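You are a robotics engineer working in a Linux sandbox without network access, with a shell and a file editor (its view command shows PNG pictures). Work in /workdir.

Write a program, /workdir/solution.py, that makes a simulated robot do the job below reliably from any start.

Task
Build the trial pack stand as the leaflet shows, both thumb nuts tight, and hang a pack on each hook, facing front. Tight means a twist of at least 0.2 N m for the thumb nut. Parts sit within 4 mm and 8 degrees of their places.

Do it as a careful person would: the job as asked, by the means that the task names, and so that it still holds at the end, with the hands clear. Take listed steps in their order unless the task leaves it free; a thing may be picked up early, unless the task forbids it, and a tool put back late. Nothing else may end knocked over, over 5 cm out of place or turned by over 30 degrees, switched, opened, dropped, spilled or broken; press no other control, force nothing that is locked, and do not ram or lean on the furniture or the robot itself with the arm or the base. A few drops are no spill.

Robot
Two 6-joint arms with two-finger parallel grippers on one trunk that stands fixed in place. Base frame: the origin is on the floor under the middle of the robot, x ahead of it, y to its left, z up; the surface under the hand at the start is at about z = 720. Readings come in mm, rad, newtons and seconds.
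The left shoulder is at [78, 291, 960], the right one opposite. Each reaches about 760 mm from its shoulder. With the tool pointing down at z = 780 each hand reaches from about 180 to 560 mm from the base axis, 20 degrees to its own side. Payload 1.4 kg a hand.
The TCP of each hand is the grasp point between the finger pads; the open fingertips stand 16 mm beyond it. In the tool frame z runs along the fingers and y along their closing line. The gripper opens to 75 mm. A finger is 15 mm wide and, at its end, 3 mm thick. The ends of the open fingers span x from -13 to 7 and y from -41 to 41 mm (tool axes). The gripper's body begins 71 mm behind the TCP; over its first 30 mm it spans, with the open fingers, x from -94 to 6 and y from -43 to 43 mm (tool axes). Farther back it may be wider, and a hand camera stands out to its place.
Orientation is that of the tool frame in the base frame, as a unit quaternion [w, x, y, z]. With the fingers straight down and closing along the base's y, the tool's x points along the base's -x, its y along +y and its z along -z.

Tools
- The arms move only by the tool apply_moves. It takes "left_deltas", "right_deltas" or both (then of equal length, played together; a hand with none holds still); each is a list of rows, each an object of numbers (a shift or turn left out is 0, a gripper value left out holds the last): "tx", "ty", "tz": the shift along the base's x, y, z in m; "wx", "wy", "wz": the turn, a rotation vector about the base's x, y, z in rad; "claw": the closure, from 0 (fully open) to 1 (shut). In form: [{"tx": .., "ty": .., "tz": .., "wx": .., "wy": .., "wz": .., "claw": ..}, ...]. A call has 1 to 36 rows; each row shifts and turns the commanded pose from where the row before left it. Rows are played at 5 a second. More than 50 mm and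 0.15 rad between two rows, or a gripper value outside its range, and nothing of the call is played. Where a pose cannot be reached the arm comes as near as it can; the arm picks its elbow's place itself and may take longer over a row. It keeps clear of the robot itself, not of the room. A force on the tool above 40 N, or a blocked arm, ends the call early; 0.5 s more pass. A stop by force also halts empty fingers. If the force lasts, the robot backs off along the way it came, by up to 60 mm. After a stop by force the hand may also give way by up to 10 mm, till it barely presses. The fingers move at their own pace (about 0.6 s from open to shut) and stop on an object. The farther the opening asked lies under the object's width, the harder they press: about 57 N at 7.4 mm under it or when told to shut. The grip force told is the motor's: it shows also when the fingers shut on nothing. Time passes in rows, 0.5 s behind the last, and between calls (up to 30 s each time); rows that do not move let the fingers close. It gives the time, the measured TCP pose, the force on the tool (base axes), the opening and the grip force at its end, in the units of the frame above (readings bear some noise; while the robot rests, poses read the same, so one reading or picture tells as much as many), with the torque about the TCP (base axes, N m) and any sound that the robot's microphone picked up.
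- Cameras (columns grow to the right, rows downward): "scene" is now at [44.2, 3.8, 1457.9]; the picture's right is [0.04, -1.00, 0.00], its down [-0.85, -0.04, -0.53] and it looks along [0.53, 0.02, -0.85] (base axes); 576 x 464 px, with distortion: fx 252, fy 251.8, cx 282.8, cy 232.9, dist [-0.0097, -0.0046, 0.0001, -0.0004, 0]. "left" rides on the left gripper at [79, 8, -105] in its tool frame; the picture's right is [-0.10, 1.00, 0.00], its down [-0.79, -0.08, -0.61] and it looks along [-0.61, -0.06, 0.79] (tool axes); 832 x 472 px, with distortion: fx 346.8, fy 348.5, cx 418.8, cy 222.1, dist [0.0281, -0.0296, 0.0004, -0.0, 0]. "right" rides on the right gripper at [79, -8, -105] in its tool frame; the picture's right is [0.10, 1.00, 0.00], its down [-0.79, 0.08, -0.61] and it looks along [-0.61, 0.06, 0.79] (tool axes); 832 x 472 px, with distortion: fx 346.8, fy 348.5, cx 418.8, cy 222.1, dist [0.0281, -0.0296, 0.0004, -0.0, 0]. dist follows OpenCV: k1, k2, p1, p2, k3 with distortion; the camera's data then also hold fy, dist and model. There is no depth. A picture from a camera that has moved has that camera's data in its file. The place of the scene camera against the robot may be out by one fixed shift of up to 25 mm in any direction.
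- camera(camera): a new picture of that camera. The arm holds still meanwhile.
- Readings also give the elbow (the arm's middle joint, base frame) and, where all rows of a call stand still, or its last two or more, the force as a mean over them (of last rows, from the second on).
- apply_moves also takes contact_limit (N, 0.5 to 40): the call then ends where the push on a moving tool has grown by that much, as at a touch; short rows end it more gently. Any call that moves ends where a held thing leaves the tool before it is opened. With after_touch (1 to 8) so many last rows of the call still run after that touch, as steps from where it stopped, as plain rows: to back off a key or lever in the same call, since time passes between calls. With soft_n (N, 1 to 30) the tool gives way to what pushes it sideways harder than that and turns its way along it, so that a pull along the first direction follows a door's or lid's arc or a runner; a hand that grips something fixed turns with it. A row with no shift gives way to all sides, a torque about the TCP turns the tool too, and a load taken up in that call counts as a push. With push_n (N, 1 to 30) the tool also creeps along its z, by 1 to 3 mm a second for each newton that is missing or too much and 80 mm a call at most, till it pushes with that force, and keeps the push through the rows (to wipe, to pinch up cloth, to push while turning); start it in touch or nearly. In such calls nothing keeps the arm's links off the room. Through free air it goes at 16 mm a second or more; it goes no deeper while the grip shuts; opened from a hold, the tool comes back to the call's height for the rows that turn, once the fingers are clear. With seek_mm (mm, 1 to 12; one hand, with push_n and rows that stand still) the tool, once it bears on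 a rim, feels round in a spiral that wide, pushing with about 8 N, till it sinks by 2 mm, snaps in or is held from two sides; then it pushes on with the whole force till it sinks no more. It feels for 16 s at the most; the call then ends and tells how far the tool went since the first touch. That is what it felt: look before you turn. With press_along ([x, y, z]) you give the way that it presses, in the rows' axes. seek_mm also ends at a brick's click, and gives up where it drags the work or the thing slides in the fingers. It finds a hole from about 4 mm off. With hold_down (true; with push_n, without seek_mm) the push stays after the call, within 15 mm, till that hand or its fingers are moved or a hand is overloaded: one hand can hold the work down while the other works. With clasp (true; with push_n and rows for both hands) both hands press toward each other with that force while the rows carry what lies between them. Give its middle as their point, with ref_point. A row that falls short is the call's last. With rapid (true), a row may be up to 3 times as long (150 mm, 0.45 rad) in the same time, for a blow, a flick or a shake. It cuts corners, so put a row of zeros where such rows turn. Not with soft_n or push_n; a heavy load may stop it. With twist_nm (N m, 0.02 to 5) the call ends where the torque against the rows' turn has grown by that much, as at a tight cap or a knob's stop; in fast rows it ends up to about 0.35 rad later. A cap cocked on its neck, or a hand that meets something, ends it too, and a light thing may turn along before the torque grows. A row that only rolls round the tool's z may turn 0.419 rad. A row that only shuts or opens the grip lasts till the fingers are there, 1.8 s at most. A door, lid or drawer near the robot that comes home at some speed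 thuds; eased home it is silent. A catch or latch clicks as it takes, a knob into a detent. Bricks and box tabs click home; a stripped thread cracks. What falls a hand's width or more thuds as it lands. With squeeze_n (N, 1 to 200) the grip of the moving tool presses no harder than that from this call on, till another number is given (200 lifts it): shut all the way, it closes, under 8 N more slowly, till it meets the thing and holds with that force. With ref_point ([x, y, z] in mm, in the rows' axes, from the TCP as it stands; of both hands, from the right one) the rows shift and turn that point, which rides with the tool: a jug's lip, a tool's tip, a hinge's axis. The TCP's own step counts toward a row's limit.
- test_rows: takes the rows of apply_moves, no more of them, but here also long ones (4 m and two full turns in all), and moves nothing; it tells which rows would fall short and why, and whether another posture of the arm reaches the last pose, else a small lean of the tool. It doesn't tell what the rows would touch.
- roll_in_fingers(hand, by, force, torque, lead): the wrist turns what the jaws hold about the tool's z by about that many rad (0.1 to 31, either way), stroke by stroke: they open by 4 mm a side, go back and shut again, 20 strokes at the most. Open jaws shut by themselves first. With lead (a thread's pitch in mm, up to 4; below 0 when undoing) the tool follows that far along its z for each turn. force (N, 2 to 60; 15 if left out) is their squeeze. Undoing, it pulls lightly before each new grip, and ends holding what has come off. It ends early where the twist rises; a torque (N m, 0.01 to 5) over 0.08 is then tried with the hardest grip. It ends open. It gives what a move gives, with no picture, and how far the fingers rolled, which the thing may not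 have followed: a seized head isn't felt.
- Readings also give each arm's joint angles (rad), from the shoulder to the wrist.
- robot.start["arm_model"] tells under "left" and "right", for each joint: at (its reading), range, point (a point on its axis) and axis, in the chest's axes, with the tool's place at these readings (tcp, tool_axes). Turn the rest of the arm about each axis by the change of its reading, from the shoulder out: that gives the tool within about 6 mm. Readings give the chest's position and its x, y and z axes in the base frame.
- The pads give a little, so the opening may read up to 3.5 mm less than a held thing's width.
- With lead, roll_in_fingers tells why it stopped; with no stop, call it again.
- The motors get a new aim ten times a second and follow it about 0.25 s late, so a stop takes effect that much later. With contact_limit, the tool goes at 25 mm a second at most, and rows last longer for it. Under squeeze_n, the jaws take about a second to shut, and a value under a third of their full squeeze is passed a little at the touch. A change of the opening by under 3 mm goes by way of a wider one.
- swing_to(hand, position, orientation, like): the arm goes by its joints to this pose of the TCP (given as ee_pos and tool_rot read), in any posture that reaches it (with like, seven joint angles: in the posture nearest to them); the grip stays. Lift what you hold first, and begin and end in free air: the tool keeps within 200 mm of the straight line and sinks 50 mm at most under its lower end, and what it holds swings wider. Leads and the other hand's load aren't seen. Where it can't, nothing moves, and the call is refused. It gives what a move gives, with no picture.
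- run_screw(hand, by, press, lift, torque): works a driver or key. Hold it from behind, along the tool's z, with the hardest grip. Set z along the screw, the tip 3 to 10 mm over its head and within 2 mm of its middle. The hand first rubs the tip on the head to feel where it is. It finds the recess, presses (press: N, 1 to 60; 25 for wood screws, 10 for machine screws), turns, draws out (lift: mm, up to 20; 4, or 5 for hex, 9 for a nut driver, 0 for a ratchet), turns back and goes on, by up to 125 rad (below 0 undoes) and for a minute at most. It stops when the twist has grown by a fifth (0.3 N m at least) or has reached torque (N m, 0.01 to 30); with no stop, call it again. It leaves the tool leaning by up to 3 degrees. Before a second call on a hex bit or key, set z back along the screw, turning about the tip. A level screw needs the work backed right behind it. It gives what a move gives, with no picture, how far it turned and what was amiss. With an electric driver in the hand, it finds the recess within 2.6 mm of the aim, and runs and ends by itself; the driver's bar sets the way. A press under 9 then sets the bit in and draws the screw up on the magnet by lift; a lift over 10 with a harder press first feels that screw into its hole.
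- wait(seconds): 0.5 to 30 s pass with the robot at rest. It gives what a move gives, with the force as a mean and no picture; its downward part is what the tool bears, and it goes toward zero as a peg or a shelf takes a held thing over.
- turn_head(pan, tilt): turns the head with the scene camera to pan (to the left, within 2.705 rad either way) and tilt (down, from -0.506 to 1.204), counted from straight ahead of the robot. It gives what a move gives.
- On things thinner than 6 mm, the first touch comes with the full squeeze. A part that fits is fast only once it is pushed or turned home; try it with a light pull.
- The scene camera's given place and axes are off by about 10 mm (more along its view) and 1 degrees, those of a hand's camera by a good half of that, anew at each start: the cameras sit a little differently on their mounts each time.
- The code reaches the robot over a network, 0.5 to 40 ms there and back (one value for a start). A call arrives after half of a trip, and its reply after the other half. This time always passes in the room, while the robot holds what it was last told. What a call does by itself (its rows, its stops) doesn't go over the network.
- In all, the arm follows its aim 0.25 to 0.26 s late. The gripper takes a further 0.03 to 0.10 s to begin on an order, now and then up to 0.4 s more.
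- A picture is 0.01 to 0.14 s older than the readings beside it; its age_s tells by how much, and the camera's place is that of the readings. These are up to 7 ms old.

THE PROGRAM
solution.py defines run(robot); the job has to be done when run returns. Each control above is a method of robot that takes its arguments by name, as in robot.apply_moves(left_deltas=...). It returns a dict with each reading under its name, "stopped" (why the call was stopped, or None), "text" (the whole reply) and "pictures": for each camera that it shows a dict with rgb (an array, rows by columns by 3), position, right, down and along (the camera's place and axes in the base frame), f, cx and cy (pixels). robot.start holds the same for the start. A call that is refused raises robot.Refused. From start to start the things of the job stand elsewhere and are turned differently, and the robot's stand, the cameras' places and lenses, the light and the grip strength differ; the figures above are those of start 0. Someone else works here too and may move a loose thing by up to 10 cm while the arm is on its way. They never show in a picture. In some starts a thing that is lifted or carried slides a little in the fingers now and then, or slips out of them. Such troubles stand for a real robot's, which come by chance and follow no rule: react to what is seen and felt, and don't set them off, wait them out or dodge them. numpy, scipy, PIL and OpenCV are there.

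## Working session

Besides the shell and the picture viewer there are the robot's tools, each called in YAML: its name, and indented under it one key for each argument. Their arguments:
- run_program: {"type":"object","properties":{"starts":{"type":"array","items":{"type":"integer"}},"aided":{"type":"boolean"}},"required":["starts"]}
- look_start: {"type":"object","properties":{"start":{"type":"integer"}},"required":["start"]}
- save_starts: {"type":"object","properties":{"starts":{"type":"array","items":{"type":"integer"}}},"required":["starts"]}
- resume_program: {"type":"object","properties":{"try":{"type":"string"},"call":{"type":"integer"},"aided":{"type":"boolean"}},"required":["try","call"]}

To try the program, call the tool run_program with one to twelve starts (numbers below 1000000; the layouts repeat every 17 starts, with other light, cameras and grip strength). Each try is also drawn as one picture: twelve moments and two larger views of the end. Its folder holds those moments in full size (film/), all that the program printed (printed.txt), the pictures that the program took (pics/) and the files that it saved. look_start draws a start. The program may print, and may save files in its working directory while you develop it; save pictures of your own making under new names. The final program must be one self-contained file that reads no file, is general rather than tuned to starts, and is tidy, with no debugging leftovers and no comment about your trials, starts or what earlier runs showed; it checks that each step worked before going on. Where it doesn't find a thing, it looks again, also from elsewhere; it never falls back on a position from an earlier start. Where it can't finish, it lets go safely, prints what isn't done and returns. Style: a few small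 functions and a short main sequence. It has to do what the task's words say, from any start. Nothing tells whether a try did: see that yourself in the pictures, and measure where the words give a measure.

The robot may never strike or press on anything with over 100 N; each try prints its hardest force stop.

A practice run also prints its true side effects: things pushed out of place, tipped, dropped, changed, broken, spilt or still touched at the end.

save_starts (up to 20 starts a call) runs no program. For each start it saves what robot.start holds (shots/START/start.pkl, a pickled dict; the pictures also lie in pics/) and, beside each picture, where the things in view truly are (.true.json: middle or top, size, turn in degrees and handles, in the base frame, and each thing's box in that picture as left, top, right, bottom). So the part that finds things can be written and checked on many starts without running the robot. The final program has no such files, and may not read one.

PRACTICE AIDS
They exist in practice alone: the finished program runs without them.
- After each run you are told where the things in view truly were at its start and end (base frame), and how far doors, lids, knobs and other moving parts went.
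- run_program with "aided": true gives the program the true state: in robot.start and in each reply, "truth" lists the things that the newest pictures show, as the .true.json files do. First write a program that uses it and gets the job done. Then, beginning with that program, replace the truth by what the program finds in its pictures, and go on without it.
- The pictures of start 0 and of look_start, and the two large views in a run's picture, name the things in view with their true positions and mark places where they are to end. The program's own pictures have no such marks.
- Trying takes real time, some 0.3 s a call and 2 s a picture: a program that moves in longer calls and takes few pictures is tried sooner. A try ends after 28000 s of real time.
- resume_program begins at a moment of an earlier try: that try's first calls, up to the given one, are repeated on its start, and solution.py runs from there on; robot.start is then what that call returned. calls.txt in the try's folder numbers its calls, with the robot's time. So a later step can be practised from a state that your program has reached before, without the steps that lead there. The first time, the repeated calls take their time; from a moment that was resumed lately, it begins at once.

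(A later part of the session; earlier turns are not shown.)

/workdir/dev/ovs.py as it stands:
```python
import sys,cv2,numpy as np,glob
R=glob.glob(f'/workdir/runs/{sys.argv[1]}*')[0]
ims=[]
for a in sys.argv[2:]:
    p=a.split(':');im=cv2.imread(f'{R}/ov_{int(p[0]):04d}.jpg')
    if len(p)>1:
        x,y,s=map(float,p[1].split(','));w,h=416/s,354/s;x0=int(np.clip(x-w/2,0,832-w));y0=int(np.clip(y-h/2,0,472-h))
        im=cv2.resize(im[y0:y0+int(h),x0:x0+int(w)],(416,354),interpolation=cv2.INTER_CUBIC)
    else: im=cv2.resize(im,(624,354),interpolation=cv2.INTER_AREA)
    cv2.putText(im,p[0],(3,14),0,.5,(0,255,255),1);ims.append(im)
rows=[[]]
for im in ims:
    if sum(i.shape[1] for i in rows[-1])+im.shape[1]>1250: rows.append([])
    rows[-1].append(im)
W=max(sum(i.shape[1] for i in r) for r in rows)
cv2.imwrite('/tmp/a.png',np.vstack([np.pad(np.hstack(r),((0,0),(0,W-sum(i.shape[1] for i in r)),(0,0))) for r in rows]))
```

run_program:
  starts: [0,1,3,4,6,8,12,13]
  aided: true

```text
start 0: the program ran to its end; ended at 381 s after 297 calls; force stops 6, the hardest at 44 N; side effects: none; picture: runs/043_start0/film.png
truly, at the start (base frame, mm): stand base middle [556.0, -2.0, 739.0], turned -173.0 degrees; stand post middle [608.0, -176.0, 809.0], turned -99.0 degrees; stand post middle [596.0, -255.0, 809.0], turned -99.0 degrees; crossbar middle [380.0, 14.0, 731.0], turned -91.0 degrees; display hook middle [517.0, -150.0, 755.0], turned -99.0 degrees; vitamin d pack middle [457.0, 259.0, 767.0], turned -58.0 degrees; display hook middle [509.0, -201.0, 755.0], turned -99.0 degrees; probiotic pack middle [316.0, 219.0, 767.0], turned -108.0 degrees; display hook middle [501.0, -253.0, 755.0], turned -99.0 degrees; melatonin pack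 middle [492.0, 124.0, 767.0], turned -78.0 degrees; thumb nut middle [334.0, 67.0, 728.0], turned 5.0 degrees; thumb nut middle [358.0, -200.0, 728.0], turned 95.0 degrees; parts holder middle [542.0, -206.0, 742.0], turned -99.0 degrees; biotin bottle middle [355.0, -440.0, 758.0], turned -105.0 degrees; ginkgo bottle middle [455.0, -440.0, 761.0], turned -90.0 degrees; magnesium bottle middle [325.0, -525.0, 764.0], turned -80.0 degrees
truly, at the end (base frame, mm): stand base middle [434.0, 33.0, 739.0], turned -116.0 degrees; stand post middle [608.0, -176.0, 809.0], turned -99.0 degrees; stand post middle [596.0, -255.0, 809.0], turned -99.0 degrees; crossbar middle [459.0, 340.0, 731.0], turned -24.0 degrees; display hook middle [517.0, -150.0, 755.0], turned -99.0 degrees; vitamin d pack middle [457.0, 259.0, 767.0], turned -58.0 degrees; display hook middle [509.0, -201.0, 755.0], turned -99.0 degrees; probiotic pack middle [316.0, 219.0, 767.0], turned -108.0 degrees; display hook middle [501.0, -253.0, 755.0], turned -99.0 degrees; melatonin pack middle [520.0, 400.0, 767.0], turned -77.0 degrees; thumb nut middle [309.0, 141.0, 728.0], turned -60.0 degrees; thumb nut middle [358.0, -200.0, 728.0], turned 95.0 degrees; magnesium bottle middle [325.0, -525.0, 764.0], turned -80.0 degrees; biotin bottle middle [355.0, -440.0, 758.0], turned -105.0 degrees; turmeric bottle middle [415.0, -525.0, 763.0], turned -65.0 degrees; brown carton left bottom flap middle [345.0, -680.0, 728.0], turned to 0.0 degrees (shut 90.0, open 0.0)
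truly, parts that move: brown carton left bottom flap turns from 90 (shut) to 0 (open) degrees: 0 at the start, 0 to 0 on the way, 0 at the end
Setback: the arm was stopped: stopped in row 1 (right hand): the force on the tool passed its limit at 43 N (the readings are from after the stop); the commanded pose is now the measured one.
Setback: the arm was stopped: stopped in row 1 (right hand): the force on the tool passed its limit at 44 N (the readings are from after the stop); the commanded pose is now the measured one.
Setback: the arm was stopped: stopped in row 1 (right hand): the force on the tool passed its limit at 44 N (the readings are from after the stop); the commanded pose is now the measured one.
Setback: the arm was stopped: stopped in row 1 (right hand): the force on the tool passed its limit at 42 N (the readings are from after the stop); the commanded pose is now the measured one.
Setback: the arm was stopped: stopped in row 1 (right hand): the force on the tool passed its limit at 44 N (the readings are from after the stop); the commanded pose is now the measured one.
Setback: the arm was stopped: stopped in row 1 (right hand): the force on the tool passed its limit at 44 N (the readings are from after the stop); the commanded pose is now the measured one.
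Not done: left post, right post, bar, first nut, second nut, first hook, second hook, third hook, orange pack, green pack, blue pack.
calls 297 time 434

start 1: the program ran to its end; ended at 512 s after 451 calls; force stops 0; side effects: none; picture: runs/043_start1/film.png
truly, at the start (base frame, mm): stand base middle [441.0, 55.0, 739.0], turned -96.0 degrees; stand post middle [397.0, -159.0, 809.0], turned -81.0 degrees; stand post middle [409.0, -238.0, 809.0], turned -81.0 degrees; crossbar middle [321.0, 71.0, 731.0], turned -85.0 degrees; display hook middle [302.0, -161.0, 755.0], turned -81.0 degrees; vitamin d pack middle [367.0, 353.0, 767.0], turned -5.0 degrees; display hook middle [310.0, -213.0, 755.0], turned -81.0 degrees; probiotic pack middle [234.0, 228.0, 767.0], turned 134.0 degrees; display hook middle [318.0, -264.0, 755.0], turned -81.0 degrees; melatonin pack middle [387.0, 253.0, 767.0], turned -55.0 degrees; thumb nut middle [209.0, 96.0, 728.0], turned 34.0 degrees; thumb nut middle [207.0, -23.0, 728.0], turned -116.0 degrees; parts holder middle [344.0, -208.0, 742.0], turned -81.0 degrees; leaflet middle [649.0, 83.0, 853.0], turned -89.0 degrees; ginkgo bottle middle [355.0, -390.0, 761.0], turned -90.0 degrees; biotin bottle middle [255.0, -390.0, 758.0], turned -105.0 degrees
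truly, at the end (base frame, mm): stand base middle [413.0, 47.0, 739.0], turned -94.0 degrees; stand post middle [452.0, 167.0, 807.0], turned -4.0 degrees; stand post middle [434.0, -77.0, 807.0], turned -94.0 degrees; crossbar middle [443.0, 45.0, 870.0], turned -94.0 degrees; display hook middle [302.0, -161.0, 755.0], turned -81.0 degrees; vitamin d pack middle [367.0, 353.0, 767.0], turned -5.0 degrees; display hook middle [310.0, -213.0, 755.0], turned -81.0 degrees; probiotic pack middle [234.0, 228.0, 767.0], turned 134.0 degrees; display hook middle [318.0, -264.0, 755.0], turned -81.0 degrees; melatonin pack middle [387.0, 253.0, 767.0], turned -55.0 degrees; thumb nut middle [344.0, 429.0, 728.0], turned 106.0 degrees; thumb nut middle [207.0, -23.0, 728.0], turned -116.0 degrees; magnesium bottle middle [225.0, -475.0, 764.0], turned -80.0 degrees; biotin bottle middle [255.0, -390.0, 758.0], turned -105.0 degrees; turmeric bottle middle [315.0, -475.0, 763.0], turned -65.0 degrees; brown carton left bottom flap middle [245.0, -630.0, 728.0], turned to 0.0 degrees (shut 90.0, open 0.0)
truly, parts that move: brown carton left bottom flap turns from 90 (shut) to 0 (open) degrees: 0 at the start, 0 to 0 on the way, 0 at the end
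Setback: the other arm is in the way.
Setback: the other arm is in the way.
Setback: the arm fell short.
Setback: the other arm is in the way.
Setback: the other arm is in the way.
Setback: the other arm is in the way.
Not done: first nut, second nut, first hook, second hook, third hook, orange pack, green pack, blue pack.
calls 451 time 606

start 3: the program ran to its end; ended at 1438 s after 1179 calls; force stops 0; side effects: none; picture: runs/043_start3/film.png
truly, at the start (base frame, mm): stand base middle [505.0, -27.0, 739.0], turned -64.0 degrees; stand post middle [494.0, -257.0, 809.0], turned -72.0 degrees; stand post middle [519.0, -334.0, 809.0], turned -72.0 degrees; crossbar middle [334.0, -37.0, 731.0], turned -91.0 degrees; display hook middle [402.0, -275.0, 755.0], turned -72.0 degrees; vitamin d pack middle [372.0, 294.0, 767.0], turned 41.0 degrees; display hook middle [418.0, -324.0, 755.0], turned -72.0 degrees; probiotic pack middle [363.0, 215.0, 767.0], turned 92.0 degrees; display hook middle [434.0, -374.0, 755.0], turned -72.0 degrees; melatonin pack middle [537.0, 168.0, 767.0], turned 164.0 degrees; thumb nut middle [290.0, 136.0, 728.0], turned 79.0 degrees; thumb nut middle [279.0, 46.0, 728.0], turned -37.0 degrees; parts holder middle [449.0, -314.0, 742.0], turned -72.0 degrees; ginkgo bottle middle [405.0, -490.0, 761.0], turned -90.0 degrees; biotin bottle middle [305.0, -490.0, 758.0], turned -105.0 degrees; leaflet middle [758.0, -102.0, 853.0], turned -89.0 degrees
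truly, at the end (base frame, mm): stand base middle [424.0, -17.0, 739.0], turned -81.0 degrees; stand post middle [434.0, 108.0, 807.0], turned -83.0 degrees; stand post middle [473.0, -133.0, 807.0], turned -82.0 degrees; crossbar middle [454.0, -13.0, 869.0], turned -81.0 degrees; display hook middle [414.0, 57.0, 868.0], turned -81.0 degrees; vitamin d pack middle [414.0, 57.0, 825.0], turned -81.0 degrees; display hook middle [425.0, -16.0, 868.0], turned -81.0 degrees; probiotic pack middle [424.0, -16.0, 825.0], turned -81.0 degrees; display hook middle [437.0, -89.0, 868.0], turned -81.0 degrees; melatonin pack middle [435.0, -89.0, 825.0], turned -81.0 degrees; thumb nut middle [434.0, 108.0, 886.0], turned 49.0 degrees; thumb nut middle [472.0, -133.0, 886.0], turned 99.0 degrees; magnesium bottle middle [275.0, -575.0, 764.0], turned -80.0 degrees; biotin bottle middle [305.0, -490.0, 758.0], turned -105.0 degrees; turmeric bottle middle [365.0, -575.0, 763.0], turned -65.0 degrees; ginkgo bottle middle [405.0, -490.0, 761.0], turned -90.0 degrees
truly, parts that move: brown carton left bottom flap turns from 90 (shut) to 0 (open) degrees: 0 at the start, 0 to 0 on the way, 0 at the end
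The first nut is tight: it bears 0.38 N m.
The second nut is tight: it bears 0.38 N m.
The stand is built and the packs hang on it.
calls 1179 time 1571

start 4: the program ran to its end; ended at 1262 s after 962 calls; force stops 0; side effects: none; picture: runs/043_start4/film.png
truly, at the start (base frame, mm): stand base middle [554.0, 56.0, 739.0], turned -178.0 degrees; stand post middle [451.0, -173.0, 809.0], turned -113.0 degrees; stand post middle [420.0, -247.0, 809.0], turned -113.0 degrees; crossbar middle [373.0, 76.0, 731.0], turned -91.0 degrees; display hook middle [370.0, -125.0, 755.0], turned -113.0 degrees; vitamin d pack middle [487.0, 305.0, 767.0], turned -77.0 degrees; display hook middle [350.0, -173.0, 755.0], turned -113.0 degrees; probiotic pack middle [420.0, 317.0, 767.0], turned -78.0 degrees; display hook middle [329.0, -220.0, 755.0], turned -113.0 degrees; melatonin pack middle [431.0, 215.0, 767.0], turned -83.0 degrees; thumb nut middle [305.0, 89.0, 728.0], turned 104.0 degrees; thumb nut middle [303.0, 1.0, 728.0], turned 14.0 degrees; parts holder middle [380.0, -186.0, 742.0], turned -113.0 degrees; biotin bottle middle [355.0, -390.0, 758.0], turned -105.0 degrees; ginkgo bottle middle [455.0, -390.0, 761.0], turned -90.0 degrees; magnesium bottle middle [325.0, -475.0, 764.0], turned -80.0 degrees
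truly, at the end (base frame, mm): stand base middle [416.0, 64.0, 739.0], turned -106.0 degrees; stand post middle [478.0, 173.0, 807.0], turned -107.0 degrees; stand post middle [413.0, -61.0, 807.0], turned -17.0 degrees; crossbar middle [445.0, 56.0, 869.0], turned -106.0 degrees; display hook middle [438.0, 136.0, 868.0], turned -106.0 degrees; vitamin d pack middle [439.0, 136.0, 826.0], turned -106.0 degrees; display hook middle [418.0, 65.0, 868.0], turned -106.0 degrees; probiotic pack middle [418.0, 65.0, 825.0], turned -106.0 degrees; display hook middle [398.0, -7.0, 868.0], turned -106.0 degrees; melatonin pack middle [398.0, -6.0, 825.0], turned -105.0 degrees; thumb nut middle [477.0, 173.0, 886.0], turned 127.0 degrees; thumb nut middle [413.0, -61.0, 886.0], turned 161.0 degrees; magnesium bottle middle [325.0, -475.0, 764.0], turned -80.0 degrees; biotin bottle middle [355.0, -390.0, 758.0], turned -105.0 degrees; brown carton left bottom flap middle [345.0, -630.0, 728.0], turned to 0.0 degrees (shut 90.0, open 0.0); turmeric bottle middle [415.0, -475.0, 763.0], turned -65.0 degrees
truly, parts that move: brown carton left bottom flap turns from 90 (shut) to 0 (open) degrees: 0 at the start, 0 to 0 on the way, 0 at the end; brown carton front bottom flap turns from 90 (shut) to 0 (open) degrees: 0 at the start, 0 to 0 on the way, 0 at the end
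The first nut is tight: it bears 0.39 N m.
The second nut is tight: it bears 0.35 N m.
The stand is built and the packs hang on it.
calls 962 time 1453

start 6: the program ran to its end; ended at 1545 s after 1180 calls; force stops 0; side effects: none; picture: runs/043_start6/film.png
truly, at the start (base frame, mm): stand base middle [534.0, 56.0, 739.0], turned -77.0 degrees; stand post middle [599.0, -209.0, 809.0], turned -109.0 degrees; stand post middle [572.0, -285.0, 809.0], turned -109.0 degrees; crossbar middle [380.0, 13.0, 731.0], turned -86.0 degrees; display hook middle [515.0, -167.0, 755.0], turned -109.0 degrees; vitamin d pack middle [441.0, 312.0, 767.0], turned 89.0 degrees; display hook middle [498.0, -216.0, 755.0], turned -109.0 degrees; probiotic pack middle [365.0, 264.0, 767.0], turned -134.0 degrees; display hook middle [480.0, -265.0, 755.0], turned -109.0 degrees; melatonin pack middle [505.0, 302.0, 767.0], turned -111.0 degrees; thumb nut middle [308.0, 1.0, 728.0], turned 18.0 degrees; thumb nut middle [328.0, -137.0, 728.0], turned -96.0 degrees; magnesium bottle middle [325.0, -475.0, 764.0], turned -80.0 degrees; biotin bottle middle [355.0, -390.0, 758.0], turned -105.0 degrees; turmeric bottle middle [415.0, -475.0, 763.0], turned -65.0 degrees; ginkgo bottle middle [455.0, -390.0, 761.0], turned -90.0 degrees
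truly, at the end (base frame, mm): stand base middle [427.0, 40.0, 739.0], turned -89.0 degrees; stand post middle [455.0, 163.0, 807.0], turned 0.0 degrees; stand post middle [460.0, -81.0, 807.0], turned -87.0 degrees; crossbar middle [457.0, 40.0, 869.0], turned -89.0 degrees; display hook middle [515.0, -167.0, 755.0], turned -109.0 degrees; vitamin d pack middle [441.0, 312.0, 767.0], turned 89.0 degrees; display hook middle [497.0, -216.0, 755.0], turned -109.0 degrees; probiotic pack middle [365.0, 264.0, 767.0], turned -134.0 degrees; display hook middle [480.0, -265.0, 755.0], turned -109.0 degrees; melatonin pack middle [505.0, 302.0, 767.0], turned -111.0 degrees; thumb nut middle [455.0, 163.0, 886.0], turned -153.0 degrees; thumb nut middle [460.0, -81.0, 888.0], turned -121.0 degrees; magnesium bottle middle [325.0, -475.0, 764.0], turned -80.0 degrees; biotin bottle middle [355.0, -390.0, 758.0], turned -105.0 degrees; brown carton left bottom flap middle [345.0, -630.0, 728.0], turned to 0.0 degrees (shut 90.0, open 0.0); turmeric bottle middle [415.0, -475.0, 763.0], turned -65.0 degrees
truly, parts that move: brown carton left bottom flap turns from 90 (shut) to 0 (open) degrees: 0 at the start, 0 to 0 on the way, 0 at the end
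The first nut is tight: it bears 0.37 N m.
Setback: the second nut has not come tight.
Setback: the second nut has not come tight.
Setback: a pose is out of reach.
Setback: a pose is out of reach.
Setback: a pose is out of reach.
Setback: a pose is out of reach.
Not done: right post, second nut, first hook, second hook, third hook, orange pack, green pack, blue pack.
calls 1180 time 1663

start 8: the program ran to its end; ended at 273 s after 271 calls; force stops 0; side effects: none; picture: runs/043_start8/film.png
truly, at the start (base frame, mm): stand base middle [457.0, 142.0, 739.0], turned -76.0 degrees; stand post middle [393.0, -140.0, 809.0], turned -110.0 degrees; stand post middle [366.0, -215.0, 809.0], turned -110.0 degrees; crossbar middle [326.0, 101.0, 731.0], turned -90.0 degrees; display hook middle [309.0, -97.0, 755.0], turned -110.0 degrees; vitamin d pack middle [361.0, 362.0, 767.0], turned -82.0 degrees; display hook middle [291.0, -146.0, 755.0], turned -110.0 degrees; probiotic pack middle [239.0, 233.0, 767.0], turned -90.0 degrees; display hook middle [274.0, -195.0, 755.0], turned -110.0 degrees; melatonin pack middle [475.0, 379.0, 767.0], turned -116.0 degrees; thumb nut middle [249.0, 302.0, 728.0], turned 77.0 degrees; thumb nut middle [232.0, 120.0, 728.0], turned -70.0 degrees; parts holder middle [323.0, -157.0, 742.0], turned -110.0 degrees; biotin bottle middle [305.0, -340.0, 758.0], turned -105.0 degrees; ginkgo bottle middle [405.0, -340.0, 761.0], turned -90.0 degrees; turmeric bottle middle [365.0, -425.0, 763.0], turned -65.0 degrees
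truly, at the end (base frame, mm): stand base middle [412.0, 76.0, 739.0], turned -104.0 degrees; stand post middle [471.0, 187.0, 807.0], turned -104.0 degrees; stand post middle [411.0, -240.0, 799.0], turned -90.0 degrees; crossbar middle [307.0, 170.0, 731.0], turned -99.0 degrees; display hook middle [309.0, -97.0, 755.0], turned -110.0 degrees; vitamin d pack middle [361.0, 362.0, 767.0], turned -82.0 degrees; display hook middle [291.0, -146.0, 755.0], turned -110.0 degrees; probiotic pack middle [239.0, 233.0, 767.0], turned -90.0 degrees; display hook middle [274.0, -195.0, 755.0], turned -110.0 degrees; melatonin pack middle [475.0, 379.0, 767.0], turned -116.0 degrees; thumb nut middle [249.0, 302.0, 728.0], turned 77.0 degrees; thumb nut middle [232.0, 120.0, 728.0], turned -70.0 degrees; magnesium bottle middle [275.0, -425.0, 764.0], turned -80.0 degrees; brown carton left bottom flap middle [295.0, -580.0, 728.0], turned to 0.0 degrees (shut 90.0, open 0.0); brown carton front bottom flap middle [291.0, -610.0, 722.0], turned to 0.0 degrees (shut 90.0, open 0.0); biotin bottle middle [305.0, -340.0, 758.0], turned -105.0 degrees
truly, parts that move: brown carton left bottom flap turns from 90 (shut) to 0 (open) degrees: 0 at the start, 0 to 0 on the way, 0 at the end; brown carton front bottom flap turns from 90 (shut) to 0 (open) degrees: 0 at the start, 0 to 0 on the way, 0 at the end
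Setback: the seat of the right post is not to be seen.
Setback: the seat of the right post is not to be seen.
Setback: the seat of the right post is not to be seen.
Setback: the seat of the right post is not to be seen.
Setback: the seat of the right post is not to be seen.
Setback: the seat of the right post is not to be seen.
Not done: right post, bar, first nut, second nut, first hook, second hook, third hook, orange pack, green pack, blue pack.
calls 271 time 379

start 12: the program ran to its end; ended at 1461 s after 1076 calls; force stops 0; side effects: none; picture: runs/043_start12/film.png
truly, at the start (base frame, mm): stand base middle [554.0, 92.0, 739.0], turned -66.0 degrees; stand post middle [541.0, -153.0, 809.0], turned -103.0 degrees; stand post middle [523.0, -231.0, 809.0], turned -103.0 degrees; crossbar middle [388.0, 80.0, 731.0], turned 96.0 degrees; display hook middle [453.0, -120.0, 755.0], turned -103.0 degrees; vitamin d pack middle [510.0, 364.0, 767.0], turned 80.0 degrees; display hook middle [441.0, -171.0, 755.0], turned -103.0 degrees; probiotic pack middle [307.0, 201.0, 767.0], turned -69.0 degrees; display hook middle [429.0, -222.0, 755.0], turned -103.0 degrees; melatonin pack middle [466.0, 297.0, 767.0], turned 2.0 degrees; thumb nut middle [397.0, 263.0, 728.0], turned 102.0 degrees; thumb nut middle [324.0, -33.0, 728.0], turned 104.0 degrees; parts holder middle [474.0, -179.0, 742.0], turned -103.0 degrees; biotin bottle middle [355.0, -390.0, 758.0], turned -105.0 degrees
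truly, at the end (base frame, mm): stand base middle [422.0, 72.0, 739.0], turned -96.0 degrees; stand post middle [464.0, 190.0, 807.0], turned -6.0 degrees; stand post middle [439.0, -53.0, 807.0], turned -96.0 degrees; crossbar middle [452.0, 69.0, 869.0], turned 84.0 degrees; display hook middle [453.0, -120.0, 755.0], turned -103.0 degrees; vitamin d pack middle [510.0, 364.0, 767.0], turned 80.0 degrees; display hook middle [441.0, -171.0, 755.0], turned -103.0 degrees; probiotic pack middle [307.0, 201.0, 767.0], turned -69.0 degrees; display hook middle [429.0, -222.0, 755.0], turned -103.0 degrees; melatonin pack middle [466.0, 297.0, 767.0], turned 2.0 degrees; thumb nut middle [464.0, 190.0, 891.0], turned -11.0 degrees; thumb nut middle [309.0, -205.0, 728.0], turned 140.0 degrees; magnesium bottle middle [325.0, -475.0, 764.0], turned -80.0 degrees; biotin bottle middle [355.0, -390.0, 758.0], turned -105.0 degrees; brown carton left bottom flap middle [345.0, -630.0, 728.0], turned to 0.0 degrees (shut 90.0, open 0.0); turmeric bottle middle [415.0, -475.0, 763.0], turned -65.0 degrees
truly, parts that move: brown carton left bottom flap turns from 90 (shut) to 0 (open) degrees: 0 at the start, 0 to 0 on the way, 0 at the end
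Setback: the base is not where it was.
Setback: the base is not where it was.
Setback: the base has not got to its place.
Setback: the seat of the right post is not to be seen.
Setback: the seat of the right post is not to be seen.
Setback: the seat of the right post is not to be seen.
Setback: the seat of the right post is not to be seen.
Setback: the seat of the right post is not to be seen.
Setback: the first nut has come off.
Setback: the first nut cannot be found.
Setback: the first nut cannot be found.
Setback: the first nut cannot be found.
Setback: the first nut cannot be found.
Setback: the first nut cannot be found.
Not done: first nut, second nut, first hook, second hook, third hook, orange pack, green pack, blue pack.
calls 1076 time 1415

start 13: the program ran to its end; ended at 690 s after 360 calls; force stops 0; side effects: none; picture: runs/043_start13/film.png
truly, at the start (base frame, mm): stand base middle [553.0, 88.0, 739.0], turned -114.0 degrees; stand post middle [651.0, -196.0, 809.0], turned -104.0 degrees; stand post middle [632.0, -274.0, 809.0], turned -104.0 degrees; crossbar middle [397.0, 107.0, 731.0], turned -92.0 degrees; display hook middle [563.0, -163.0, 755.0], turned -104.0 degrees; vitamin d pack middle [507.0, 368.0, 767.0], turned -83.0 degrees; display hook middle [551.0, -213.0, 755.0], turned -104.0 degrees; probiotic pack middle [305.0, 268.0, 767.0], turned -114.0 degrees; display hook middle [538.0, -264.0, 755.0], turned -104.0 degrees; melatonin pack middle [354.0, 247.0, 767.0], turned -79.0 degrees; thumb nut middle [306.0, 36.0, 728.0], turned 60.0 degrees; thumb nut middle [297.0, -110.0, 728.0], turned 154.0 degrees; magnesium bottle middle [325.0, -475.0, 764.0], turned -80.0 degrees; biotin bottle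 middle [355.0, -390.0, 758.0], turned -105.0 degrees; turmeric bottle middle [415.0, -475.0, 763.0], turned -65.0 degrees; ginkgo bottle middle [455.0, -390.0, 761.0], turned -90.0 degrees
truly, at the end (base frame, mm): stand base middle [553.0, 88.0, 739.0], turned -114.0 degrees; stand post middle [651.0, -196.0, 809.0], turned -104.0 degrees; stand post middle [632.0, -274.0, 809.0], turned -104.0 degrees; crossbar middle [397.0, 107.0, 731.0], turned -92.0 degrees; display hook middle [563.0, -163.0, 755.0], turned -104.0 degrees; vitamin d pack middle [507.0, 368.0, 767.0], turned -83.0 degrees; display hook middle [551.0, -213.0, 755.0], turned -104.0 degrees; probiotic pack middle [305.0, 268.0, 767.0], turned -114.0 degrees; display hook middle [538.0, -264.0, 755.0], turned -104.0 degrees; melatonin pack middle [354.0, 247.0, 767.0], turned -79.0 degrees; thumb nut middle [306.0, 36.0, 728.0], turned 60.0 degrees; thumb nut middle [297.0, -110.0, 728.0], turned 154.0 degrees; magnesium bottle middle [325.0, -475.0, 764.0], turned -80.0 degrees; biotin bottle middle [355.0, -390.0, 758.0], turned -105.0 degrees; brown carton left bottom flap middle [345.0, -630.0, 728.0], turned to 0.0 degrees (shut 90.0, open 0.0); turmeric bottle middle [415.0, -475.0, 763.0], turned -65.0 degrees
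truly, parts that move: brown carton left bottom flap turns from 90 (shut) to 0 (open) degrees: 0 at the start, 0 to 0 on the way, 0 at the end
Setback: the blue pack cannot be found.
Setback: the blue pack cannot be found.
Setback: the blue pack cannot be found.
Setback: the blue pack cannot be found.
Setback: the blue pack cannot be found.
Setback: the blue pack cannot be found.
Not done: left post, right post, bar, first nut, second nut, first hook, second hook, third hook, orange pack, green pack, blue pack.
calls 360 time 590
```

```bash
cd /workdir/dev; L=$(ls -d /workdir/runs/043_start0*)/log.txt; n=$(grep -n "passed its limit" $L | head -1 | cut -d: -f1); sed -n "$((n-22)),$((n+14))p" $L | cut -c1-170 | sed 's/  */ /g'
```

```text
 #229 left camera holh:89 basb:52 firh:85
 ray az -63 el -53 d 275
365s #229 travel left [342.3 25.9 854.9] 
 #231 apply l n14 [-35.1 -82. -21.3 -5.6 -18.8 73.3] [342.0, 11.5, 859.3] F [1.0, -0.6, 1.3] w 74.6 Tz -0.08 0.1 
 #232 left camera basb:62 holh:87 orap:84 barb:80 rigp:77 lefp:76 sech:79 firh:76 thih:82 grep:85
 ray az 13 el -38 d 273
369s #232 base_way
371s #232 drag_base 
371s #232 grasp base right grip(p10 w21.2 b5)
371s #232 travel left [ 135.2 506.7 1000. ]
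 #234 apply l n22 [-214.7 500. 143.7 -10.8 17.1 57.4] [129.1, 512.5, 1003.7] F [2.2, 3.8, 1.4] w 74.6 Tz 0.04 0.1 
374s #234 travel right [401.1 -65.1 814. ] 
 #236 apply r n24 [ 281. 462.2 -185.6 1.2 -3.7 42.9] [403.2, -54.7, 821.0] F [0.5, 0.4, 2.4] w 40.8 Tz -0.03 0.1 
 #237 right camera holh:89 basb:53 thih:87 firh:82 secn:89 lefp:88 sech:84
378s #237 glide right [406.9 -67.6 776.5]
 #238 apply r n1 [ 1.7 -1. -13.2 -0.1 0.1 -0. ] [404.8, -55.3, 807.2] F [-1.2, -0.5, 2.9] w 40.8 Tz 0.01 0.0 
 #239 apply r n1 [ 1.9 -1.2 -12.7 -0. 0. 0.1] [407.1, -57.8, 794.5] F [0.6, -0.3, 1.8] w 40.8 Tz -0.07 0.0 
 #240 apply r n1 [ 1.5 0.4 -13.3 -0. 0.2 0.2] [407.6, -57.8, 781.0] F [-4.4, -3.3, 1.6] w 40.8 Tz 0.0 0.1 
 -> 1.25
 #241 right camera holh:90 basb:59 secn:86 thih:92 firh:87
381s #241 glide right [410.9 -69.3 749.8]
 #242 apply r n1 [ 2.5 -0.8 -13.2 0. -0.1 -0.1] [408.4, -58.7, 775.5] F [-3.8, -0.7, 19.0] w 40.8 Tz -0.05 0.0 
 #243 apply r n1 [ 4.4 -0.5 -21. -0.2 -0.7 -0.5] [404.9, -59.9, 775.4] F [1.7, 1.2, 14.3] w 40.8 Tz 0.07 0.0 stopped in row 1 (right hand): the force on the too
 !! glide the arm was stopped: stopped in row 1 (right hand): the force on the tool passed its limit at 43 N (the readings are from after the stop); the commanded pose i
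==== checkpoint setback call 243
382s #243 recover
 #244 apply r n2 [0. 0. 0. 0. 0. 0.] {'squeeze_n': 200} [407.0, -55.4, 776.1] F [3.4, 3.2, 12.1] w 54.7 Tz 0.05 0.0 
 #245 apply r n3 [-5. 2.4 39.6 0. 0. 0. ] [399.5, -58.1, 806.5] F [0.3, -0.2, -2.2] w 54.7 Tz 0.05 0.0 
383s #245 set_base
383s #245 base_way
384s #245 drag_base 
384s #245 grasp base right grip(p10 w21.2 b5)
384s #245 travel right [400.9 -64.4 813.9] 
 #247 apply r n1 [ 2.3 4. 11.9 0.6 -2. -0.8] [401.6, -54.1, 818.7] F [2.8, 1.1, -1.9] w 40.8 Tz 0.05 0.1 
 #248 right camera holh:87 basb:54 thih:81 firh:84 secn:88 lefp:- sech:79
387s #248 glide right [406.7 -67.2 776.5]
 #249 apply r n1 [ 3.2 -1.1 -18.7 -0. -0.1 0.1] [405.7, -54.5, 802.9] F [-0.3, 0.8, 2.1] w 40.8 Tz -0.03 0.1 
```

```bash
cd /workdir/dev; L=$(ls -d /workdir/runs/043_start1)/log.txt; n=$(grep -n "other arm is in" $L | head -1 | cut -d: -f1); sed -n "$((n-14)),$((n+42))p" $L | cut -c1-190 | sed 's/  */ /g'
```

```text
 #385 apply l n1 [ 1.1 0.4 15.5 -0. 0. 0. ] [306.6, 438.8, 768.6] F [-0.3, -0.2, -3.2] w 25.7 Tz 0.04 54.0 
 #386 apply l n1 [-0.3 -0.9 15.8 0. -0.1 -0.1] [306.6, 437.2, 785.6] F [0.9, 1.3, -3.3] w 25.7 Tz -0.01 54.1 
 -> 1.52
520s #386 check_load left
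 #387 left camera orap:75 blup:80 firn:91
521s #387 present left
521s #387 travel left [453.5 165.6 931.7]
 #389 apply l n28 [ 151. -271.1 148. -2. -1.2 40.9] [458.5, 166.3, 933.3] F [8.7, -1.7, 0.9] w 25.7 Tz -0.03 54.2 
526s #389 check_load left
 #390 left camera blup:73 grep:68 orap:81 basb:79 barb:66 lefp:69 firn:83
528s #390 engage left 
528s #390 watch left 
528s #390 travel right [312.3 128.4 980.4] 
 TEST right hand would fall short: row 15 (row 15: the arm would meet the other arm; short by 60.0 mm and 0.122 rad; another posture of the arm reaches the last pose)
 !! travel the other arm is in the way
528s #391 travel right [345.5 137.2 932.6] 
 #393 apply r n26 [208.8 643.4 -67. -8. -30.4 95.6] [347.8, 140.0, 931.3] F [-2.4, -7.4, -0.8] w 75.0 Tz 0.05 0.0 
 #394 right camera barb:81 lefp:69 orap:67 blup:76 firn:94
 ray az 16 el -7 d 241
 WATCH [ 1.9 1.1 26. ] [-0.8 -0.1 -0.6] sd 1.78 ERR [-0. 0.2 0. ]
535s #394 travel right [312.4 128.2 980.4] 
 #396 apply r n5 [-34.3 -12.2 50.8 -3.4 14.3 -0.2] [315.5, 127.0, 984.3] F [-1.4, -8.3, -3.1] w 75.0 Tz 0.03 0.1 
 #397 right camera barb:78 orap:90 lefp:71 blup:87 firn:84 rigp:63
 ray az 17 el -23 d 296
 WATCH [ 1.9 1. 26.7] [-0.9 -0.1 -0.7] sd 0.94 ERR [0.1 0.1 0.7]
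540s #397 travel right [312.4 128.2 980.3] 
 #399 apply r n1 [-1.9 0.3 -3.2 -0. 0.4 -0.1] [313.4, 125.9, 980.3] F [0.6, 2.1, 2.2] w 75.0 Tz 0.04 0.0 
 #400 right camera barb:76 orap:87 lefp:72 blup:91 firn:83 rigp:67
 ray az 17 el -22 d 296
 WATCH [ 1.7 1. 26.7] [-0.9 -0.1 -0.8] sd 0.87 ERR [0. 0.1 0.7]
545s #403 sink left 
 #404 apply l n1 [-0.7 1.3 -3.5 -0. -0.3 0.3] [457.1, 167.4, 929.7] F [6.0, -2.4, 1.4] w 25.7 Tz -0.03 54.0 
 step [ 0.9 -0.1 23.3] [-0.7 -0.1 -0.4] sd 0.89
 #405 apply l n1 [-0. 0.6 -3.5 0. -0.1 0.1] [456.7, 167.6, 926.2] F [6.5, -0.8, 0.9] w 25.7 Tz -0.06 53.9 
 step [ 0.7 -0.3 19.6] [ 0. -0.2 -0.4] sd 0.92
 #406 apply l n1 [ 0.2 0.5 -3.5 0. 0. -0. ] [457.1, 168.3, 923.0] F [5.7, -1.9, 1.1] w 25.7 Tz -0.02 53.7 
 step [-0. 0.1 16.4] [ 0. -0.2 -0.3] sd 0.92
 #407 apply l n1 [-0.1 -0. -3.5 0. 0. -0. ] [456.4, 168.1, 919.7] F [5.3, -1.7, 1.3] w 25.7 Tz 0.01 53.8 
 step [ 0.2 -0.6 13.1] [ 0. -0.2 -0.3] sd 0.93
 #408 apply l n1 [ 0.4 0.1 -3.5 0. 0. -0. ] [457.6, 168.3, 917.1] F [-1.6, 0.1, 0.7] w 25.7 Tz 0.02 54.0 
 step [-0.2 0.6 10.5] [ 0.2 -0.1 -0.4] sd 0.93
 #409 apply l n1 [-0.5 -0.1 -3.5 0. 0. -0. ] [457.2, 168.0, 914.4] F [0.8, 0.3, 0.8] w 25.7 Tz -0.01 54.1 
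 step [0. 0.2 7.7] [ 0.2 0.1 -0.4] sd 0.93
 #410 apply l n1 [-0.2 0. -3.5 0. 0. -0. ] [456.6, 167.7, 910.7] F [0.2, 1.3, 0.7] w 25.7 Tz -0.04 54.2 
 step [ 0.3 -0.3 4. ] [ 0.2 0.1 -0.4] sd 0.93
 -> 1.8
 #411 right camera barb:77 lefp:75 firn:79 rigp:72
 #412 left camera basb:80 barb:62 lefp:48 firn:75
 GLANCE [ 0.5 -0.4 4.5] [ 0.3 -0. -0.5] sd 0.68 ERR [-0.2 -0.3 0.5]
552s #412 sink left 
 #413 apply l n1 [ 0.2 0.2 -3.5 0. 0. -0. ] [457.1, 168.2, 906.8] F [-0.5, -0.1, 1.2] w 25.7 Tz 0.0 54.0 
 step [-0.1 0. 0.6] [ 0.3 -0. -0.3] sd 0.69
 #414 apply l n1 [-0.1 -0.1 -3.5 0. 0. -0. ] [456.4, 168.3, 904.2] F [5.0, -1.4, 5.5] w 25.7 Tz 0.01 53.6 
 step [-0.2 -0.7 -2. ] [ 0.3 -0. -0.4] sd 0.70
 #415 apply l n1 [ 0.3 -0.1 -3.5 0. 0. -0. ] [456.1, 167.9, 903.3] F [4.7, -0.5, 10.7] w 25.7 Tz 0.01 54.4 
 step [ 0.2 -0.9 -2.9] [ 0.3 -0. -0.4] sd 0.70
 #416 apply l n1 [ 0.4 0.1 -3.5 0. 0. -0. ] [456.1, 168.6, 902.8] F [0.8, -0.5, 13.9] w 25.7 Tz 0.0 54.0 
```

```bash
cd /workdir/dev; L=$(ls -d /workdir/runs/043_start1)/log.txt; n=$(grep -n "#416 apply" $L | head -1 | cut -d: -f1); sed -n "$((n+1)),$((n+40))p" $L | cut -c1-190 | sed 's/  */ /g'; python3 ovs.py 043_start0 232 237 241 229
```

```text
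 step [-0.4 -1. -3.4] [ 0.2 -0.2 -0.3] sd 0.71
 -> 6.1
 #417 right camera barb:74 lefp:77 firn:76 rigp:61
 GLANCE [-0.3 -1. -2.7] [ 0.2 -0.2 -0.4] sd 0.74 ERR [-0.9 -0.9 -0.7]
558s #417 travel right [ 135.2 -506.7 1000. ]
 TEST right hand would fall short: row 1, 2 (row 1: the arm would meet the other arm; short by 61.0 mm and 0.14 rad; another posture of the arm reaches the last pose)
 !! travel the other arm is in the way
==== checkpoint setback call 418
559s #418 recover
559s #418 check_load left
 #419 left camera blup:72 grep:60 orap:80 basb:71 barb:72 lefp:50 firn:88
562s #419 glide left [453.5 166. 915.9]
 #420 apply l n1 [ 0.2 -0. 7. 0.3 0.2 0.3] [457.0, 167.3, 904.1] F [-2.4, 0.7, 1.3] w 25.7 Tz -0.05 54.0 
 #421 apply l n1 [-0.5 1.1 12.7 0.5 -0.1 0.3] [457.5, 167.7, 914.8] F [-1.8, 0.2, -3.7] w 25.7 Tz -0.02 54.0 
 #422 apply l n1 [-0.6 0.4 1.5 0.2 -0.1 -0. ] [457.1, 167.6, 916.1] F [8.6, -1.9, -0.7] w 25.7 Tz -0.06 54.4 
 -> 1.24
==== checkpoint first nut call 422
566s #422 fit first nut
566s #422 start_nut first nut
566s #422 fetch first nut [453.4 165.8 877.7] [ 0. 0. 18.]
566s #422 plan first nut [ 0. 0.1 18. ] 
566s #422 travel right [ 135.2 -506.7 1000. ]
 TEST right hand would fall short: row 1 (row 1: the arm would meet the other arm; short by 49.0 mm and 0.105 rad; another posture of the arm reaches the last pose)
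 !! travel the other arm is in the way
==== checkpoint setback call 423
567s #423 recover
567s #423 check_load left
 #424 left camera blup:74 grep:65 orap:82 basb:75 barb:72 lefp:56 firn:88
569s #424 glide left [455. 167. 916.3]
 #425 apply l n1 [ 1.9 3.8 2.2 -0.1 0.7 0.2] [458.6, 171.0, 919.4] F [-6.5, -0.4, -3.4] w 25.7 Tz 0.02 53.8 
 #426 apply l n1 [ 0.2 0.2 -0.8 0.2 0.2 -0.2] [458.9, 171.2, 919.5] F [-1.2, -1.7, 1.1] w 25.7 Tz 0.0 54.2 
 -> 1.47
==== checkpoint first nut call 426
572s #426 fit first nut
572s #426 start_nut first nut
572s #426 fetch first nut [454.6 166.8 877.8] [ 0. 0. 18.]
572s #426 plan first nut [ 0.2 0.2 18. ] 
572s #426 travel right [ 135.2 -506.7 1000. ]
 #428 apply r n35 [-174.6 -629.4 21.8 27.7 32.4 -86.6] [312.9, 125.2, 1006.6] F [-0.3, -1.8, -1.8] w 75.0 Tz 0.05 0.1 
 !! travel the arm fell short
```

View /tmp/a.png

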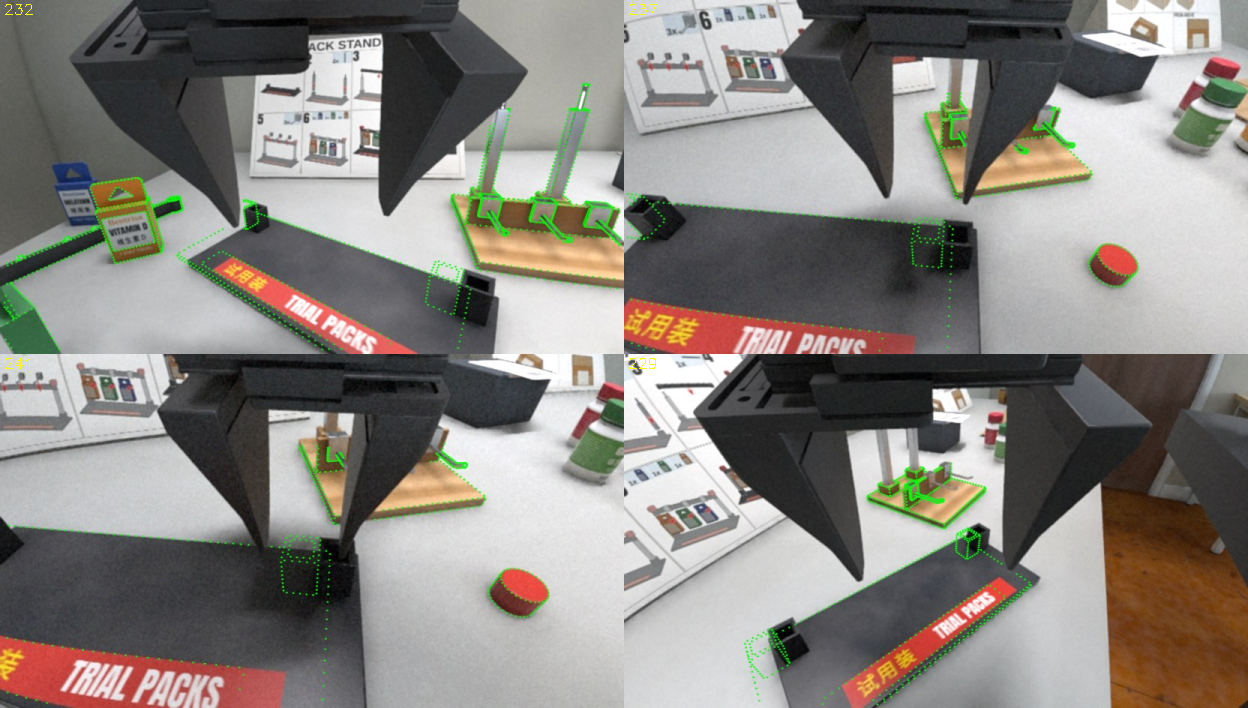

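```bash
cd /workdir/dev; ./lg 043_start0 "drag_base" 130 | sed -n '1,60p' | grep -v "travel\|let_go" | tail -32; df -h /workdir | tail -1; du -sh /workdir/runs
```

```text
 #149 left basb:19 holh:88 firh:89
 ray az -77 el -53 d 274
 #152 left basb:15 holh:84 grep:85 barb:84 lefp:75 firh:80 sech:79 rigp:88 firn:90 orap:90 thih:78
 ray az 27 el -53 d 272
#152 locate base
 #155 left holh:86 grep:80 barb:85 orap:92 firh:79 sech:81 firn:90 secn:92 lefp:-
 ray az 13 el -52 d 324
#155 spot base 
 -> True
#155 examine base
 #158 left basb:88 holh:90 thih:82 orap:90 barb:89 secn:93 sech:86 firh:92
 ray az -18 el -53 d 276
#158 base_way
#158 drag_base 
#158 grasp base right grip(p10 w21.2 b5)
 #163 right basb:82 holh:83 sech:79 secn:92 thih:72 firh:85
 #167 right basb:82 holh:85 secn:91 sech:81 firh:73
 #177 right basb:73 secn:90 holh:70
 #179 right basb:71 holh:86 secn:88
 #181 right basb:76 holh:66 secn:87 firh:80
 #183 right basb:70 holh:80 secn:82 firh:85 thih:91
 #185 right basb:22 holh:86 thih:84 secn:89 sech:66 rigp:82
#187 examine base
 #192 left holh:88 basb:89 firh:84 lefp:78
 ray az -63 el -53 d 275
#192 base_way
#192 drag_base 
#192 grasp base right grip(p10 w21.2 b5)
 #197 right basb:80 holh:88 firh:81 sech:76 secn:92
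 #200 right basb:79 holh:85 secn:88 firh:80 sech:64
 #210 right basb:71 holh:79 secn:89
 #212 right basb:72 holh:79 secn:89 firh:76
/dev/vda        252G  3.9G   78G   5% /
2.4G	/workdir/runs
```

```bash
cd /workdir/dev; ./lg 043_start8 "checkpoint right post" 150 | head -50
```

```text
==== checkpoint right post call 219
#219 fit right post
#219 fetch right post [410.7 -53. 728.5] [ 0. 0. 42.]
#219 plan right post [ 0.1 0.2 42. ] 
#219 grasp right post right grip(p10 w14 b0)
#219 travel left [ 135.2 506.7 1000. ]
#221 travel right [ 358.5 -218.3 899.4] 
 #224 right holh:77 basb:76 rigp:69
 #227 right holh:74 basb:73 rigp:67
#235 check_load right
 #236 right holh:74 basb:77 rigp:89
#236 present right
#236 travel right [411.6 -52.8 890.2]
#238 check_load right
 #239 right basb:82 barb:73 rigp:87 secn:87
#239 engage right 
#239 watch right 
 !! watch the seat of the right post is not to be seen
==== checkpoint setback call 239
#239 recover
#239 check_load right
 #240 right basb:81 barb:73 rigp:87 secn:88
==== checkpoint right post call 240
#240 fit right post
#240 fetch right post [411.1 -53.2 728.2] [ 0. 0. 42.]
#240 plan right post [ 0.1 0.1 42. ] 
#240 present right
#240 travel right [411.6 -52.9 889.6]
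#242 check_load right
 #243 right basb:81 barb:72 rigp:86 secn:88
#243 engage right 
#243 watch right 
 !! watch the seat of the right post is not to be seen
==== checkpoint setback call 243
#243 recover
#243 check_load right
 #244 right basb:81 barb:72 rigp:86 secn:88
==== checkpoint right post call 244
#244 fit right post
#244 fetch right post [411.1 -53.3 728.2] [ 0. 0. 42.]
#244 plan right post [ 0.1 0.1 42. ] 
#244 present right
#244 travel right [411.6 -53.2 889.7]
#246 check_load right
 #247 right basb:80 barb:73 rigp:86 secn:85
#247 engage right 
#247 watch right 
 !! watch the seat of the right post is not to be seen
==== checkpoint setback call 247
#247 recover
```

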